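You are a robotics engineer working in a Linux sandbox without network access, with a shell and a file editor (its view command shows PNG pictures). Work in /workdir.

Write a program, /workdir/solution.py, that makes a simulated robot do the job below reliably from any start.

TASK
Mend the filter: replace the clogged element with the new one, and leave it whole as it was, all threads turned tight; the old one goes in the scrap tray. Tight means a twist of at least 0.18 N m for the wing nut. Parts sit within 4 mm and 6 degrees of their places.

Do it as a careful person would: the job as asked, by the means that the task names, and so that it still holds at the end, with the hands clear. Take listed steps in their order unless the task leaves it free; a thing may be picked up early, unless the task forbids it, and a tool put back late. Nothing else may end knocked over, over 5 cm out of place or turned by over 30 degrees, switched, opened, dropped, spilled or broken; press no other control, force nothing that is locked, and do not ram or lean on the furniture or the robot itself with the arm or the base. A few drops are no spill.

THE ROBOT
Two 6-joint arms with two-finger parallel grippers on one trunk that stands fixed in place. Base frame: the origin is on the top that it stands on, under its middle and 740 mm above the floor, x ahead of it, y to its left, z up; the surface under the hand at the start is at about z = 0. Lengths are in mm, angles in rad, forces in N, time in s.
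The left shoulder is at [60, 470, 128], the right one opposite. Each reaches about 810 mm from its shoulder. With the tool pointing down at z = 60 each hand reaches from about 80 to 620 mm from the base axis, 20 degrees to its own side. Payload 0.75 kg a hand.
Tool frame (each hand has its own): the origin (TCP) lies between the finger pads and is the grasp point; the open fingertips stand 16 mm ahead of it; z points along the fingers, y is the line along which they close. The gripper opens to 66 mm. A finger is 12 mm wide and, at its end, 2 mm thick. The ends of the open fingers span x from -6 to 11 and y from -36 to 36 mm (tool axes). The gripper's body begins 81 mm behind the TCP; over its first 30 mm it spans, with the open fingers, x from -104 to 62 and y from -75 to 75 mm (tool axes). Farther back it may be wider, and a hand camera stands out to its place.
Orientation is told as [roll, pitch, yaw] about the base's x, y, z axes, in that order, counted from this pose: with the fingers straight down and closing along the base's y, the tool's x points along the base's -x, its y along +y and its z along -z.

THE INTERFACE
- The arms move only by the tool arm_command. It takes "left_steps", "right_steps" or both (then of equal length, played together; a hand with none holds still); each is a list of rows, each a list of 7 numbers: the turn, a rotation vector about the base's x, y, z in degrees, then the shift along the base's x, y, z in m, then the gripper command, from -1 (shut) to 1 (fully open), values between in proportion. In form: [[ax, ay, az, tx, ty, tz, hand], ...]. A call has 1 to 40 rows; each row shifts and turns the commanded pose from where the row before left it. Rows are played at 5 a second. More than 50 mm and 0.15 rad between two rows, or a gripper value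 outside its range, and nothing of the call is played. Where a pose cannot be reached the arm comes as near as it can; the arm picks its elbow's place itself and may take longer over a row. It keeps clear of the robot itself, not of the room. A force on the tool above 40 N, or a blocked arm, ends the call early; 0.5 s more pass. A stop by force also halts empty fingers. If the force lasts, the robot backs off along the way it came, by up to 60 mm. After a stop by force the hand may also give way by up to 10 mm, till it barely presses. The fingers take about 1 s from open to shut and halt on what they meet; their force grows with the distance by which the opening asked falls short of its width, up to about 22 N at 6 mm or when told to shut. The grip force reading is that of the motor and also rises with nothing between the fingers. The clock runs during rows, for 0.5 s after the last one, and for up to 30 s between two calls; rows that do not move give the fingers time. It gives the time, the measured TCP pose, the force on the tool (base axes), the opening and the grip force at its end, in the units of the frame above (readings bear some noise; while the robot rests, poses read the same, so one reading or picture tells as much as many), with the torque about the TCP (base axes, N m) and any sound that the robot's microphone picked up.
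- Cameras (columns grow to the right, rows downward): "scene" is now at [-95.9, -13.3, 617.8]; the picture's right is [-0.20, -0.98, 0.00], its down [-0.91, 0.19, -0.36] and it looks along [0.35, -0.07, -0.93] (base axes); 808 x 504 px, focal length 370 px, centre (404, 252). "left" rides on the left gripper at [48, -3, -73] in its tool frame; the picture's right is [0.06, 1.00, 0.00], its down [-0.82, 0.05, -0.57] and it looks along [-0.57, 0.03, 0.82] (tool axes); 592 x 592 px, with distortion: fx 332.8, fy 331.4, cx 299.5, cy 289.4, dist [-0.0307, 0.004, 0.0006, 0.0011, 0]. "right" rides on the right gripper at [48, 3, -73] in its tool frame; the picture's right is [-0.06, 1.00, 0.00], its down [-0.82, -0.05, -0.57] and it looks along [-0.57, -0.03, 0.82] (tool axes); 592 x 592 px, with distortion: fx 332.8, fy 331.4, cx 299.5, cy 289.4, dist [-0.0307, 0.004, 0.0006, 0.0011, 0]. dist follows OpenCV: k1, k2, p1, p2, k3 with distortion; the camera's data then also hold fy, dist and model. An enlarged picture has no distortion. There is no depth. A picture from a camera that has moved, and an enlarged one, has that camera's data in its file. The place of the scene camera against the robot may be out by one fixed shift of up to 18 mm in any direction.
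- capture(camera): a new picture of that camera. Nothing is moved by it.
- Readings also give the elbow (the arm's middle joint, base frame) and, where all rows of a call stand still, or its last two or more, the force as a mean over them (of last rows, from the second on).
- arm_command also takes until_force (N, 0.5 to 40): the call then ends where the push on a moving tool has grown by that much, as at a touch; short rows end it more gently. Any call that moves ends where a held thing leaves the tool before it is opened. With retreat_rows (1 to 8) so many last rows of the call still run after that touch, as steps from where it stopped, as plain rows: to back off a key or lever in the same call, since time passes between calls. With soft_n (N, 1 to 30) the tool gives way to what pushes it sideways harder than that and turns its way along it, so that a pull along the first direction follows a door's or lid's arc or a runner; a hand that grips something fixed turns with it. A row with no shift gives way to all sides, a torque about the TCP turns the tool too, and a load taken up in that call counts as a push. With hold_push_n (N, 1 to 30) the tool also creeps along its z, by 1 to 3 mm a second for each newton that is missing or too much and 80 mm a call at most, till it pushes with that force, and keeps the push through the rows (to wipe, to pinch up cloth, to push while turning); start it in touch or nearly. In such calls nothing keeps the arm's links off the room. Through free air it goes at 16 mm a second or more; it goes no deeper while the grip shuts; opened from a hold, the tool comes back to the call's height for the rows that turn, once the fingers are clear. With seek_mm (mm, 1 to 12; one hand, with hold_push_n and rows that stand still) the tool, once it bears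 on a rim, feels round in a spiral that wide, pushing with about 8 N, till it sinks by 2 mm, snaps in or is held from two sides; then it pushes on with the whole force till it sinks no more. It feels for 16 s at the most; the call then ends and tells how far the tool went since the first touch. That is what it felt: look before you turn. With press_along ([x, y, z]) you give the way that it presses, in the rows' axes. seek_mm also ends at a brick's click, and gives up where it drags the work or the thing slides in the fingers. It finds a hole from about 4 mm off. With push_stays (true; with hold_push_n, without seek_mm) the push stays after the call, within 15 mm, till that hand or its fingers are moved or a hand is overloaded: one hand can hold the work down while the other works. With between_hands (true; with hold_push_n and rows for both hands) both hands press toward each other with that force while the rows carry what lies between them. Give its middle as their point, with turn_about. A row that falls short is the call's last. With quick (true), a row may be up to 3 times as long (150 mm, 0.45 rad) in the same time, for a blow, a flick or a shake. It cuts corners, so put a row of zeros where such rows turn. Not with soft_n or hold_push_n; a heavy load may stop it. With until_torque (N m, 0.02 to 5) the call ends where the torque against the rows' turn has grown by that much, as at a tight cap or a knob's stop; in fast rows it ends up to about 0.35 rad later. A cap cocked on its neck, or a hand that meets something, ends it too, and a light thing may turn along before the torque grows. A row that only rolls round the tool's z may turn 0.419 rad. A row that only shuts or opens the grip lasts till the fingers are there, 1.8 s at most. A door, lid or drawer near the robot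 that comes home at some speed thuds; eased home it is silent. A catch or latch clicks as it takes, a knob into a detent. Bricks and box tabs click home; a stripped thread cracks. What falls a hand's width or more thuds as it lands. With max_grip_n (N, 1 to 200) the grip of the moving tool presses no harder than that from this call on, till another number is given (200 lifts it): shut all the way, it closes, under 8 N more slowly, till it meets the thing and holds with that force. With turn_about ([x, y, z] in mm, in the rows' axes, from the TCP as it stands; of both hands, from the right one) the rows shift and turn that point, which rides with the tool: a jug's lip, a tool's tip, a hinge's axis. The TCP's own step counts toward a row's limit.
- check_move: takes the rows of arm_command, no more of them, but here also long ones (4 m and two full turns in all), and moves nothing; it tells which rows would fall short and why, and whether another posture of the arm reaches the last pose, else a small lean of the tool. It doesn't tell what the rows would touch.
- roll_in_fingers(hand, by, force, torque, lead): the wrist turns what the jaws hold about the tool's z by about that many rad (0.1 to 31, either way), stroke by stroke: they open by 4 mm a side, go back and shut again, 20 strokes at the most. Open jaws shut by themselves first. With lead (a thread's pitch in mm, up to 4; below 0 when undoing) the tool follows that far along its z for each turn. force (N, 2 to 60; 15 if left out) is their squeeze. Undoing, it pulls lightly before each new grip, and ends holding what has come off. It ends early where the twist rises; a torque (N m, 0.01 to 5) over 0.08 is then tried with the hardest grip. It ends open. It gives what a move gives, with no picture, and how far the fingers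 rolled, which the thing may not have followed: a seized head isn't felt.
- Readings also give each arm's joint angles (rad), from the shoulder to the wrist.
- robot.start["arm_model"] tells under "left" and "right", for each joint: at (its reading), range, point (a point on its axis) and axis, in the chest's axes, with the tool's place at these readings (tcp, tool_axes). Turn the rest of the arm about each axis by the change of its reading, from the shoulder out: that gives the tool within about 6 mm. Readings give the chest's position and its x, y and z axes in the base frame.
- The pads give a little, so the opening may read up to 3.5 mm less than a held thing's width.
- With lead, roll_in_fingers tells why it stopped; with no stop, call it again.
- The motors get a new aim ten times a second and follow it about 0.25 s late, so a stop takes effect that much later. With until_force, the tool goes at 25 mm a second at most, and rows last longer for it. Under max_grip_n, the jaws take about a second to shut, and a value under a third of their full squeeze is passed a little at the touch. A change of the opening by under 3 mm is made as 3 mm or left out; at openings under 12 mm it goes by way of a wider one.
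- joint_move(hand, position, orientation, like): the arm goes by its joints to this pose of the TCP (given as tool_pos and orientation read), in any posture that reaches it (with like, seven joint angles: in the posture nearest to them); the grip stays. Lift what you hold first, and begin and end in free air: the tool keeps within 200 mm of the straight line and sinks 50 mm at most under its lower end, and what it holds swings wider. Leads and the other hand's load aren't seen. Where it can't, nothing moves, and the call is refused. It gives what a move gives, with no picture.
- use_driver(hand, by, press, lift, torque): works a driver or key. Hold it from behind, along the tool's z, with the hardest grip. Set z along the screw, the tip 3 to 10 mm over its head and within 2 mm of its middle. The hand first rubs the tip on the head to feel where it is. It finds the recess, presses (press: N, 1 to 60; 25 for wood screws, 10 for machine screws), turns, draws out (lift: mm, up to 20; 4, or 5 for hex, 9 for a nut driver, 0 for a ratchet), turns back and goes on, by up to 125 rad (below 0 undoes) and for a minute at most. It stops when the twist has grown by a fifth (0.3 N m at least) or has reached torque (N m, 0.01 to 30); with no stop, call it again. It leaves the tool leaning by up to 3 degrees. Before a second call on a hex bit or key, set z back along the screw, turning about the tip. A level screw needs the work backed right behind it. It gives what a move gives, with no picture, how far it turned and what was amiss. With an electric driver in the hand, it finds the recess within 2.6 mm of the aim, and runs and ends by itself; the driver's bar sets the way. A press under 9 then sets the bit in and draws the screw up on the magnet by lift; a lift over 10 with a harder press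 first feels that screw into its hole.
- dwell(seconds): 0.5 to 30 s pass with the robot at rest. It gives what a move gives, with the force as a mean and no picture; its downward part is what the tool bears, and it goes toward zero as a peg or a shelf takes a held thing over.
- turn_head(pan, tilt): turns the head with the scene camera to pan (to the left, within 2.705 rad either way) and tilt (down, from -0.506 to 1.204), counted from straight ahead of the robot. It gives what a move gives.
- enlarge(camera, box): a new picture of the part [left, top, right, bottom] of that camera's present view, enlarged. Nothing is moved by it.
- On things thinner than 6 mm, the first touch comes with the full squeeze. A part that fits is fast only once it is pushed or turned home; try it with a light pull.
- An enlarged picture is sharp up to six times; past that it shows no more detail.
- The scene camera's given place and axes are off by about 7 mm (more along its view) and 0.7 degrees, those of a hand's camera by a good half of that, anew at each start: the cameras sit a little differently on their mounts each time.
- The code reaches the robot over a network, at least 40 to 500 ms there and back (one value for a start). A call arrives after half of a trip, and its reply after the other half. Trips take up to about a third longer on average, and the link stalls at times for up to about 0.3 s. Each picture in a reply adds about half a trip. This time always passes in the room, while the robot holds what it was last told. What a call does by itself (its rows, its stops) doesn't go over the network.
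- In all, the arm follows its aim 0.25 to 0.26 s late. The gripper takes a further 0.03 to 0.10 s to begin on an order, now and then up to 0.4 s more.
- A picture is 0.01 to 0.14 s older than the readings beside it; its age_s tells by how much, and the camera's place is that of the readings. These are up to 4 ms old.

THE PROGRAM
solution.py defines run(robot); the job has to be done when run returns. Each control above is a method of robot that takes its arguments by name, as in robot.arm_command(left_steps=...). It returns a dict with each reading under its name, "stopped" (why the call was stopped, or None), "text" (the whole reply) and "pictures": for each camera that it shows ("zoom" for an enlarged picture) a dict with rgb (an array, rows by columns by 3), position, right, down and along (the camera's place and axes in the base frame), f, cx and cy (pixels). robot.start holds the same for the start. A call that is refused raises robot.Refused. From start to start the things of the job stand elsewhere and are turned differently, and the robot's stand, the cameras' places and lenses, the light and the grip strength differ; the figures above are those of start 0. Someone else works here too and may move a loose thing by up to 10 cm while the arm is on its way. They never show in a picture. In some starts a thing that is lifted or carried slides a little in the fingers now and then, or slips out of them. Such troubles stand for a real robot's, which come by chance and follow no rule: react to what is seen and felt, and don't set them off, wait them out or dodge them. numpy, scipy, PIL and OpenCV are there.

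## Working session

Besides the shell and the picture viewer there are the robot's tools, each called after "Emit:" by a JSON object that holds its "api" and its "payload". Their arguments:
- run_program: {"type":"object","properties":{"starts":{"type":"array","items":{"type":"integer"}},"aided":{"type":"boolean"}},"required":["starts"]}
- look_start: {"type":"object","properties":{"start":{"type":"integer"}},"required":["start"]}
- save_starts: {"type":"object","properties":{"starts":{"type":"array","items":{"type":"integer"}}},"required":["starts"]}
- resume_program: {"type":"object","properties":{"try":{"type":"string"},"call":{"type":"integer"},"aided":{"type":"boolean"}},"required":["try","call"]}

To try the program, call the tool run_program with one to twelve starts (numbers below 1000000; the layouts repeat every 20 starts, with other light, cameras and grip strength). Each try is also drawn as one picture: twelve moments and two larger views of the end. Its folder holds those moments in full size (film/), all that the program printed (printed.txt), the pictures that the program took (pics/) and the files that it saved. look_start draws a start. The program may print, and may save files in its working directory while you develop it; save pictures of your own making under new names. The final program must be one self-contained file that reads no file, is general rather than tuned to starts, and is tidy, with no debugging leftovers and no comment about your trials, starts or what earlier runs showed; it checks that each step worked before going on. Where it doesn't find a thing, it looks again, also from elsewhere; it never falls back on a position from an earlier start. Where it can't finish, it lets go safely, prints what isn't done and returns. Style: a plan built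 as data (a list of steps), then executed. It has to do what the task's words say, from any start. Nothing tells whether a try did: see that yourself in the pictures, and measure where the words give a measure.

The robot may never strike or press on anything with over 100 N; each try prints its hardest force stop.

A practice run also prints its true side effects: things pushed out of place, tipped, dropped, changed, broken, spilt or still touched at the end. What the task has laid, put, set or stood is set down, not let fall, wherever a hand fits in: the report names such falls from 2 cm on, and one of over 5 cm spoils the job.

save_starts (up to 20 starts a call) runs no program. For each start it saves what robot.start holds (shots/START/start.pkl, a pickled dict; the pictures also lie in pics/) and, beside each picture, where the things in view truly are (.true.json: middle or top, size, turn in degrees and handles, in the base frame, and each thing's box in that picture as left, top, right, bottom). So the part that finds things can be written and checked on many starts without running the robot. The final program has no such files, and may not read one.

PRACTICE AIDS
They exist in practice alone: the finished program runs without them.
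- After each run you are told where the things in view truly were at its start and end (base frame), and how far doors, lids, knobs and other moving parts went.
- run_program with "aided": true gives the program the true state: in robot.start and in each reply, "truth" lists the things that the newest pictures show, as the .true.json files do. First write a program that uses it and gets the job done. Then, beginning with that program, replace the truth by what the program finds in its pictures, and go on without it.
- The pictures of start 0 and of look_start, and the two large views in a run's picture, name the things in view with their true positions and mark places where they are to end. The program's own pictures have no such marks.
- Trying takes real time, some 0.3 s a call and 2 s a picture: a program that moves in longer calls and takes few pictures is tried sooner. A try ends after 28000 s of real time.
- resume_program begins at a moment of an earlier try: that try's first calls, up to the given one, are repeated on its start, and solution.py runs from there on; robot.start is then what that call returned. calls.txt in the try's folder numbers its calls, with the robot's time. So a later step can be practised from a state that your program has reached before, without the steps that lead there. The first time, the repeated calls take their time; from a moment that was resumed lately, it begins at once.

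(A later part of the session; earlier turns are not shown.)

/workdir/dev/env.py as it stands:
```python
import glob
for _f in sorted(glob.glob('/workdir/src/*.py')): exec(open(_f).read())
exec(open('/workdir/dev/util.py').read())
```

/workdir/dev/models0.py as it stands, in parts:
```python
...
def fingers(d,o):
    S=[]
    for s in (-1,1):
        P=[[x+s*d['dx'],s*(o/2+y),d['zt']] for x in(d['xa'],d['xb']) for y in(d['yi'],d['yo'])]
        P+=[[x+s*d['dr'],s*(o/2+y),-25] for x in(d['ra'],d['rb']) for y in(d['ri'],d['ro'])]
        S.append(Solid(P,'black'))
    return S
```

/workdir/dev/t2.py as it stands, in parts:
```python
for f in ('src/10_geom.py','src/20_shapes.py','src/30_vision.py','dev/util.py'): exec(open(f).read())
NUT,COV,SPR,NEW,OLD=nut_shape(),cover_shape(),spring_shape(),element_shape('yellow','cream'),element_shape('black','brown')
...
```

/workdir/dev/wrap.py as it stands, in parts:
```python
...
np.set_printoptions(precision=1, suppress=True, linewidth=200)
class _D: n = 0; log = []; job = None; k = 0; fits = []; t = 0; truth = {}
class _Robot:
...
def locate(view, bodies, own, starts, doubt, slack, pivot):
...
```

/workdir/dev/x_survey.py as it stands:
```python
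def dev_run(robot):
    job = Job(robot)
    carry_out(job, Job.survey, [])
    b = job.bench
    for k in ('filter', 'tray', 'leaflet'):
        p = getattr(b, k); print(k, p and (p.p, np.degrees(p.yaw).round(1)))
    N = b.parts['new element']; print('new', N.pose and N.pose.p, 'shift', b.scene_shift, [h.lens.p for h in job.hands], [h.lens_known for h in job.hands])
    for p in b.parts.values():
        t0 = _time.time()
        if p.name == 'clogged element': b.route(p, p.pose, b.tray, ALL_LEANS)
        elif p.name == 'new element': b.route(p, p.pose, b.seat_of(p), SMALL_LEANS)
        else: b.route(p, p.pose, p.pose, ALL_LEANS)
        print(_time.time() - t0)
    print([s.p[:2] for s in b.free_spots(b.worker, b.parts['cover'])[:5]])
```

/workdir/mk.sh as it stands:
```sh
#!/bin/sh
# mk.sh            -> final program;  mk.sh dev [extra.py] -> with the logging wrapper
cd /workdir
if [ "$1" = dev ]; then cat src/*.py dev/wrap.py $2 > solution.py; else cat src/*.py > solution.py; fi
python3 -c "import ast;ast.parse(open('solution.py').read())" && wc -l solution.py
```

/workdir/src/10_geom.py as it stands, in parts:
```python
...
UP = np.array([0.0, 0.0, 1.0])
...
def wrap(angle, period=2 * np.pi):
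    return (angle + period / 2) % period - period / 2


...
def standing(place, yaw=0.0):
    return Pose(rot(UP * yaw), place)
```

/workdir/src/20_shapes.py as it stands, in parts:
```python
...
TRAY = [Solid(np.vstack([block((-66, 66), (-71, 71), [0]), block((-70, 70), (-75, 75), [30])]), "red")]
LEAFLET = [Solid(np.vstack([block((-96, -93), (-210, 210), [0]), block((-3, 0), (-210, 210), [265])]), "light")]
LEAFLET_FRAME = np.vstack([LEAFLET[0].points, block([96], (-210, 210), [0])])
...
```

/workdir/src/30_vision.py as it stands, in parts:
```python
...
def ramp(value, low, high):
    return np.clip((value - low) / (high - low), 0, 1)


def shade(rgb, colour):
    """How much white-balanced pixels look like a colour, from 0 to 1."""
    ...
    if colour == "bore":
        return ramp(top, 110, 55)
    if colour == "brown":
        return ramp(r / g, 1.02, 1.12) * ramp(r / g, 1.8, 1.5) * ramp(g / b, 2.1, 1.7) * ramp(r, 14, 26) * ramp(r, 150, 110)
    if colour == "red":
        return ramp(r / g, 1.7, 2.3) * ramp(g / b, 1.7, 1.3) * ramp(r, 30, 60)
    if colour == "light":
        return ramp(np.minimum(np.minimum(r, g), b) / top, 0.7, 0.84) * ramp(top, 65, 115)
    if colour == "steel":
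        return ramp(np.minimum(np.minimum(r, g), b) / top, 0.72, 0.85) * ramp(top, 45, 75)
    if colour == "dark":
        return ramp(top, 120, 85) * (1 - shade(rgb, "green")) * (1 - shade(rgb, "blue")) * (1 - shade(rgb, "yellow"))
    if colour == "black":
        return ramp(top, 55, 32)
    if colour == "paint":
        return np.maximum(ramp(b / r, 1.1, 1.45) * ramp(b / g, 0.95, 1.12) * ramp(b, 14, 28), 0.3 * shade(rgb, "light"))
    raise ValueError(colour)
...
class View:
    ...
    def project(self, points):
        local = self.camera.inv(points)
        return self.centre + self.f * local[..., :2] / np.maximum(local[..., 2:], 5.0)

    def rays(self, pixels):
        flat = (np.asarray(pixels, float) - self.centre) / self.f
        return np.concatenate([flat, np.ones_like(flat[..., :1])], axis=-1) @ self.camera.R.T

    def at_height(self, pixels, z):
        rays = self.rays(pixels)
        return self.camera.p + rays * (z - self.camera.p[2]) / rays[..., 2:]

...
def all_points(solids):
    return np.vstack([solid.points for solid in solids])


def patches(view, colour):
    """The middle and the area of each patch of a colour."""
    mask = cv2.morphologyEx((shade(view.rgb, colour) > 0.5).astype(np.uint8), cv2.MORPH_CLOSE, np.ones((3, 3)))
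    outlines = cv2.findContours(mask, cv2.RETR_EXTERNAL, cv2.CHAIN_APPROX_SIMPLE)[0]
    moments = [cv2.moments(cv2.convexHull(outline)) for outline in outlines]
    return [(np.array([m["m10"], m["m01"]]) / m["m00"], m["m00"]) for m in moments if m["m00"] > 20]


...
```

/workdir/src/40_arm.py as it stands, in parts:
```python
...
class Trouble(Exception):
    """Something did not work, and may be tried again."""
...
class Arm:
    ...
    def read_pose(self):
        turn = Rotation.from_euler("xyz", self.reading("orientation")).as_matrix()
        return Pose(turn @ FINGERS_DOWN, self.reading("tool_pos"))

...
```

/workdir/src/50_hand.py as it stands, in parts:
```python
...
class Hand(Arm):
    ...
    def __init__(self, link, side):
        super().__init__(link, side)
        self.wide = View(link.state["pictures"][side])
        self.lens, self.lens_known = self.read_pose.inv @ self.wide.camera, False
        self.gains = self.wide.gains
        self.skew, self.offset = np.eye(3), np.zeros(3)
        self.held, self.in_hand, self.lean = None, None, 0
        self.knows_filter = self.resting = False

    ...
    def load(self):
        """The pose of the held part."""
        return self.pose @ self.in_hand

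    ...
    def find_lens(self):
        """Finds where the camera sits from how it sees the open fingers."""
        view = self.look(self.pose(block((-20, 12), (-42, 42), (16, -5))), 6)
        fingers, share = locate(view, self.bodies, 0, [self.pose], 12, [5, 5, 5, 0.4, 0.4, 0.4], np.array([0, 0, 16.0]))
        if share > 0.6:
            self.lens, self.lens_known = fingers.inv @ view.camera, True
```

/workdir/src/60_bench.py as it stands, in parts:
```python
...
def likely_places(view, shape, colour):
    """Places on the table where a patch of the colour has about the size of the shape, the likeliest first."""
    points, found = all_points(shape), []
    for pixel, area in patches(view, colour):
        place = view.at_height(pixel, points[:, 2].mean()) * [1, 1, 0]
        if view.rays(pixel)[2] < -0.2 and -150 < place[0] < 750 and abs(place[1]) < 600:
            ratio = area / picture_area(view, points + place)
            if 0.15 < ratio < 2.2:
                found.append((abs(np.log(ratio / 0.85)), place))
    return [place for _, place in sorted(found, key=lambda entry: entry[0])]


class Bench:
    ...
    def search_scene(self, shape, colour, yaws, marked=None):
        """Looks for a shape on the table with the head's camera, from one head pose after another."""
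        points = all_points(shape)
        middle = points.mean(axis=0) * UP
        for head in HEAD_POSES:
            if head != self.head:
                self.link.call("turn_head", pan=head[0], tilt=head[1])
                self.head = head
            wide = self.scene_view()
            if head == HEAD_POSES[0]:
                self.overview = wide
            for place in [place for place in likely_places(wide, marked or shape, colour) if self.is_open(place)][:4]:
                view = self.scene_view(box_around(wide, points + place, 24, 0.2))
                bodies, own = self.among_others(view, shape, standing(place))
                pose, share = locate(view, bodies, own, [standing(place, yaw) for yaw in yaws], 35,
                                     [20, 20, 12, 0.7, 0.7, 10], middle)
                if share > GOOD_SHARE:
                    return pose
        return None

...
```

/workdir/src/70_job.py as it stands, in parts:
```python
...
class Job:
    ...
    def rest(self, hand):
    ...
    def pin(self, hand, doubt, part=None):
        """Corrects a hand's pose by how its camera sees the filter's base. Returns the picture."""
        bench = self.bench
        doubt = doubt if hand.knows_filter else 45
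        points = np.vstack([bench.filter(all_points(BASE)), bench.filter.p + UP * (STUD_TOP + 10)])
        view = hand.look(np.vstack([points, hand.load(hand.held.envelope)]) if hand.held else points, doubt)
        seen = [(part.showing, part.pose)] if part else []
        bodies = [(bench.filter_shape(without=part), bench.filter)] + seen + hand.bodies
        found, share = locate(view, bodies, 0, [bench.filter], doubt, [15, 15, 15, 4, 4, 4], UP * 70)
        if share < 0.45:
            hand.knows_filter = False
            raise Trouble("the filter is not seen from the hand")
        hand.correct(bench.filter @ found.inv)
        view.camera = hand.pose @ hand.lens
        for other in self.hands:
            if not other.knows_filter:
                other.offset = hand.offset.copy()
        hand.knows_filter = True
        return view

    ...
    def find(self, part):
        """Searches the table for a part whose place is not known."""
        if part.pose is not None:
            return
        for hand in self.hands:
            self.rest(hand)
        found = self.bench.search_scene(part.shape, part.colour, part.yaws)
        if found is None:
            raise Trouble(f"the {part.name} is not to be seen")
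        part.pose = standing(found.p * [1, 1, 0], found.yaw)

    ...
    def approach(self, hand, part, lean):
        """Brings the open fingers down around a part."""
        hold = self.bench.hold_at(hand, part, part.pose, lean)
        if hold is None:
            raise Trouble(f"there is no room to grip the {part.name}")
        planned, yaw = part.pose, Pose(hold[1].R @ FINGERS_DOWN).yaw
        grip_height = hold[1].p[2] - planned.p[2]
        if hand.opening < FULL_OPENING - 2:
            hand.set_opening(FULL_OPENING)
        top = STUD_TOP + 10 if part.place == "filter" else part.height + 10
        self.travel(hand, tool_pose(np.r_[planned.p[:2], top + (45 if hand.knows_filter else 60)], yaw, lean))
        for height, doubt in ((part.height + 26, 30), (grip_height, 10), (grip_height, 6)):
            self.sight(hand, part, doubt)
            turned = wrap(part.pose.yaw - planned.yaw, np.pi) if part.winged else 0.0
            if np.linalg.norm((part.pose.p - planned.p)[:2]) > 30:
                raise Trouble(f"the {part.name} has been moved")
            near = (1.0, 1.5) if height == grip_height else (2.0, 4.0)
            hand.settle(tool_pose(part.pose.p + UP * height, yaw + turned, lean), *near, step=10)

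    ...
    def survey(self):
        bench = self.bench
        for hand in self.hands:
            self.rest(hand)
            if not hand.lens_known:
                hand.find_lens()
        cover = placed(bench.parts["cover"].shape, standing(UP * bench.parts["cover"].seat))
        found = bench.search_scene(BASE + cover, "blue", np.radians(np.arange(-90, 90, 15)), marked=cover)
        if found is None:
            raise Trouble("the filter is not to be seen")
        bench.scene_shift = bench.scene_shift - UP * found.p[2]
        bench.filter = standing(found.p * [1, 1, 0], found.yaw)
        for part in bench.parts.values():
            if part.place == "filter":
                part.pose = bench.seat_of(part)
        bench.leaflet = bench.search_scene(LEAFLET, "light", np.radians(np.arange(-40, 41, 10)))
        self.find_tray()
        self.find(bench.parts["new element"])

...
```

View /tmp/a.png

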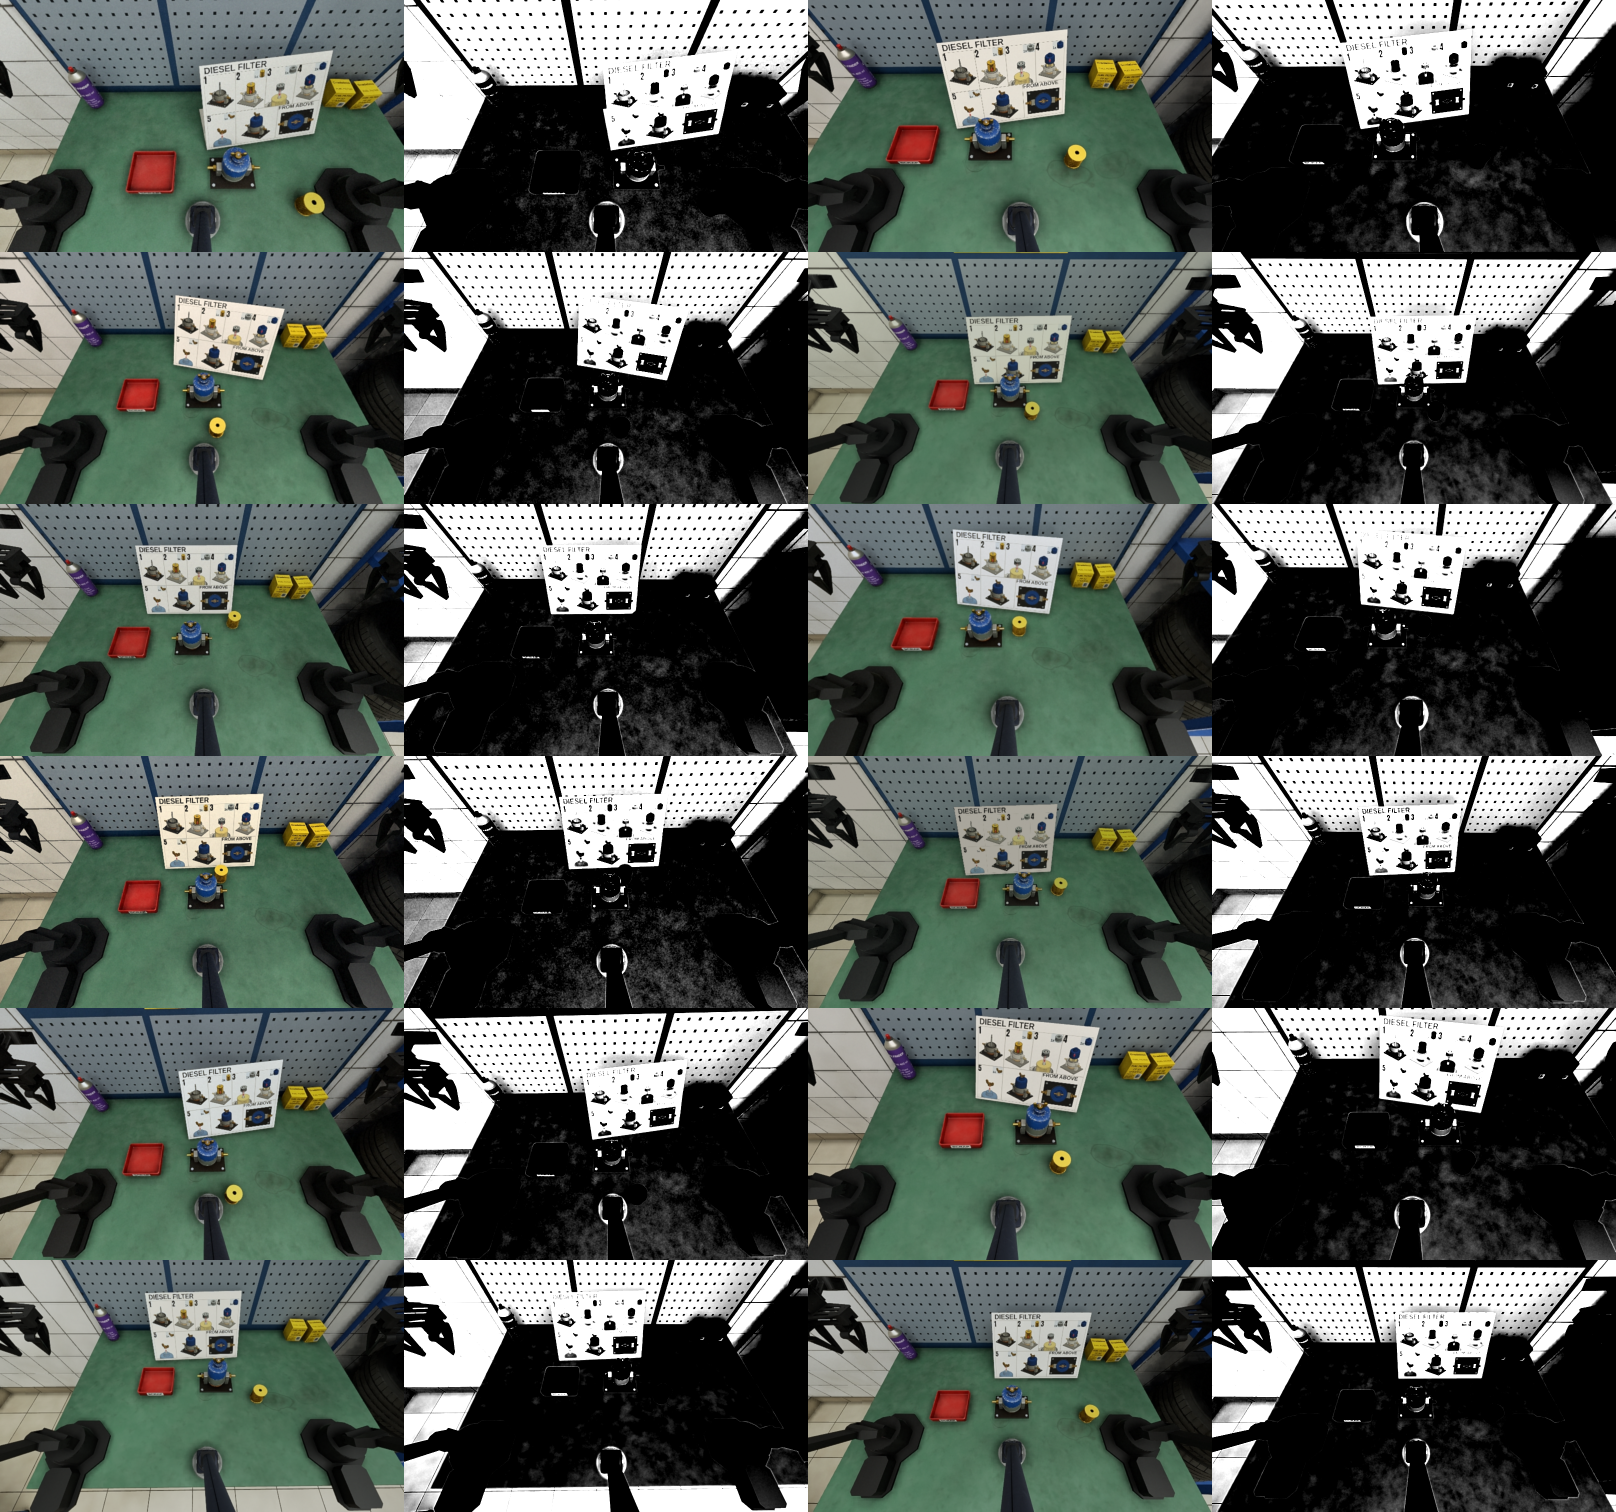

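```bash
cd /workdir && python3 - <<'E'
s=open('src/30_vision.py').read()
s=s.replace('''    if colour == "steel":''','''    if colour == "paper":
        return ramp(np.minimum(np.minimum(r, g), b) / top, 0.68, 0.8) * ramp(top, 128, 162)
    if colour == "steel":''')
open('src/30_vision.py','w').write(s)
s=open('src/20_shapes.py').read()
s=s.replace('''[265])]), "light")]''','''[265])]), "paper")]''')
open('src/20_shapes.py','w').write(s)
s=open('src/60_bench.py').read()
s=s.replace('''    points, found = all_points(shape), []
    for pixel, area in patches(view, colour):
        place = view.at_height(pixel, points[:, 2].mean()) * [1, 1, 0]
        if view.rays(pixel)[2] < -0.2 and -150 < place[0] < 750 and abs(place[1]) < 600:
''','''    points, found = all_points(shape), []
    green = cv2.erode((shade(view.rgb, "green") > 0.5).astype(np.uint8), np.ones((7, 7)))
    if not green.any():
        return []
    table, middle = cv2.convexHull(cv2.findNonZero(green)), (points.min(axis=0) + points.max(axis=0)) / 2
    for pixel, area in patches(view, colour):
        place = view.at_height(pixel, middle[2]) - middle
        if view.rays(pixel)[2] < -0.2 and cv2.pointPolygonTest(table, view.project(place).tolist(), False) > 0:
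''')
s=s.replace("[20, 20, 12, 0.7, 0.7, 10], middle)","[20, 20, 15 if self.filter is None else 4, 0.7, 0.7, 10], middle)")
open('src/60_bench.py','w').write(s)
s=open('src/70_job.py').read()
s=s.replace('search_scene(LEAFLET, "light"','search_scene(LEAFLET, "paper"')
s=s.replace('''            if not hand.lens_known:
                hand.find_lens()
''','''            hand.find_lens()
''')
s=s.replace('''        for height, doubt in ((part.height + 26, 30)''','''        hand.find_lens()
        for height, doubt in ((part.height + 26, 30)''')
s=s.replace('''        if found is None:
            raise Trouble("the filter is not to be seen")''','''        if found is None:
            raise Trouble("the filter is not to be seen")''')
s=s.replace('''        bench = self.bench
        for hand in self.hands:
            self.rest(hand)
''','''        bench = self.bench
        bench.filter = bench.leaflet = None
        for hand in self.hands:
            self.rest(hand)
''')
open('src/70_job.py','w').write(s)
s=open('src/50_hand.py').read()
s=s.replace("self.lens, self.lens_known = self.read_pose.inv @ self.wide.camera, False","self.lens, self.lens_share = self.read_pose.inv @ self.wide.camera, 0.0")
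s=s.replace('''        """Finds where the camera sits from how it sees the open fingers."""
''','''        """Finds where the camera sits from how it sees the open fingers, until it has had a clear view of them."""
        if self.lens_share > 0.8:
            return
''')
s=s.replace('''        if share > 0.6:
            self.lens, self.lens_known = fingers.inv @ view.camera, True''','''        if share > max(self.lens_share, 0.4):
            self.lens, self.lens_share = fingers.inv @ view.camera, share''')
open('src/50_hand.py','w').write(s)
s=open('dev/wrap.py').read()
s=s.replace("lens_known","lens_share")
s=s.replace("class _D:","""import builtins as _bi
_TF = []
def print(*a, **k):
    if not _TF: _TF.append(open('trace.txt', 'w'))
    _bi.print(*a, file=_TF[0], flush=True)
    t = str(a[0]) if a else ''
    if t.startswith(('END', 'Not done', 'Traceback', '!', 'Done')) or (t.startswith('  ') and not t.startswith('    ')): _bi.print(f'[{_D.n}]', *a)
class _D:""")
open('dev/wrap.py','w').write(s)
s=open('dev/x_survey.py').read().replace('lens_known','lens_share').replace("print(k, p","print('!',k, p")
open('dev/x_survey.py','w').write(s)
E
cat > dev/t4.py <<'E'
exec(open('dev/env.py').read())
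for s in (0,2,4,5,6,8,9,10,12,13,14,19):
    f=sorted(glob.glob(f'runs/014_start{s}/pics/*scene.png'))
    f=[x for x in f if not x.split('/')[-1].startswith('000')][0]
    v=load(f); T=[t for t in json.load(open(glob.glob(f'shots/{s}/pics/*scene.true.json')[0]))['things'] if 'leaf' in t['name']][0]
    P=likely_places(v,LEAFLET,'paper')
    r=[locate(v,[(LEAFLET,standing(p))],0,[standing(p,y) for y in np.radians(np.arange(-40,41,10))],35,[20,20,4,.7,.7,10],UP*130) for p in P]
    print(s,T['centre'][:2],T['yaw']+90,[(p.p.round(),np.degrees(p.yaw).round(),round(sh,2)) for p,sh in r])
E
python3 dev/t4.py; sh mk.sh dev
```

```text
0 [363.0, -208.0] 9.0 [(array([ 410., -198.,   -2.]), np.float64(10.0), np.float64(0.51))]
2 [452.0, 42.0] 10.0 [(array([485.,  17.,  -0.]), np.float64(11.0), np.float64(0.51)), (array([451., 650.,  16.]), np.float64(-39.0), np.float64(0.15))]
4 [468.0, -83.0] -12.0 [(array([496., -96.,  -3.]), np.float64(-12.0), np.float64(0.52)), (array([185., 604.,  35.]), np.float64(19.0), np.float64(0.13))]
5 [415.0, -36.0] 2.0 [(array([439., -35.,   0.]), np.float64(2.0), np.float64(0.51)), (array([187., 606.,  23.]), np.float64(16.0), np.float64(0.12))]
6 [514.0, 73.0] 1.0 [(array([557.,  64.,  18.]), np.float64(0.0), np.float64(0.55)), (array([168., 622.,  11.]), np.float64(-0.0), np.float64(0.11))]
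8 [536.0, 14.0] -8.0 [(array([574.,  16.,   3.]), np.float64(-9.0), np.float64(0.56)), (array([477., 728.,  18.]), np.float64(3.0), np.float64(0.16))]
9 [500.0, -21.0] 1.0 [(array([544., -29.,  11.]), np.float64(3.0), np.float64(0.52)), (array([174., 568.,  21.]), np.float64(8.0), np.float64(0.1))]
10 [464.0, 16.0] 4.0 [(array([488.,  14., -17.]), np.float64(3.0), np.float64(0.44)), (array([175., 573.,  -2.]), np.float64(-1.0), np.float64(0.2)), (array([-40., 523.,  -2.]), np.float64(17.0), np.float64(0.16))]
12 [429.0, -109.0] 9.0 [(array([ 471., -121.,    4.]), np.float64(10.0), np.float64(0.59)), (array([156., 584.,  31.]), np.float64(5.0), np.float64(0.09)), (array([-42., 519.,   4.]), np.float64(1.0), np.float64(0.16))]
13 [524.0, -84.0] -11.0 [(array([ 620., -103.,    5.]), np.float64(-11.0), np.float64(0.5))]
14 [593.0, 45.0] 3.0 [(array([610.,  34., -24.]), np.float64(3.0), np.float64(0.52)), (array([ -66., -279.,   -9.]), np.float64(1.0), np.float64(0.67)), (array([-70., 135., -10.]), np.float64(1.0), np.float64(0.58)), (array([215., 575.,  35.]), np.float64(23.0), np.float64(0.14)), (array([-15., 480.,  -2.]), np.float64(-46.0), np.float64(0.09))]
19 [455.0, -123.0] 0.0 [(array([ 516., -131.,   -1.]), np.float64(-0.0), np.float64(0.59)), (array([ 17., 545.,  15.]), np.float64(-33.0), np.float64(0.08)), (array([183., 608.,  32.]), np.float64(0.0), np.float64(0.08))]
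1418 solution.py
```

Emit:
{"api": "run_program", "payload": {"starts": [7], "aided": true}}

```text
start 7: the program ran to its end; ended at 584 s after 398 calls; force stops 0; side effects: df nut is still touched; picture: runs/015_start7/film.png
truly, at the start (base frame, mm): new element middle [81.0, -256.0, 33.0], turned 36.0 degrees; filter cover middle [200.0, 0.0, 110.0], turned -90.0 degrees; wing nut middle [200.0, 0.0, 156.0], turned -90.0 degrees; scrap tray top [200.0, 270.0, 4.0], turned -90.0 degrees; diesel filter leaflet middle [390.0, -93.0, 133.0], turned -79.0 degrees; scrap tray middle [200.0, 270.0, 15.0], turned -90.0 degrees
truly, at the end (base frame, mm): filter cover middle [200.0, 1.0, 110.0], turned -90.0 degrees; wing nut middle [200.0, 0.0, 158.0], turned -100.0 degrees; clogged element middle [204.0, 270.0, 37.0], turned -80.0 degrees; scrap tray top [200.0, 270.0, 4.0], turned -90.0 degrees; diesel filter leaflet middle [390.0, -93.0, 133.0], turned -79.0 degrees; scrap tray middle [200.0, 270.0, 15.0], turned -90.0 degrees; fuel filter box middle [520.0, -455.0, 45.0], turned -93.0 degrees; fuel filter box middle [510.0, -550.0, 45.0], turned -85.0 degrees
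[154]   the spring has slipped out of the fingers
[398] END calls 398 sim 583.7 real 498 cpu 19
```

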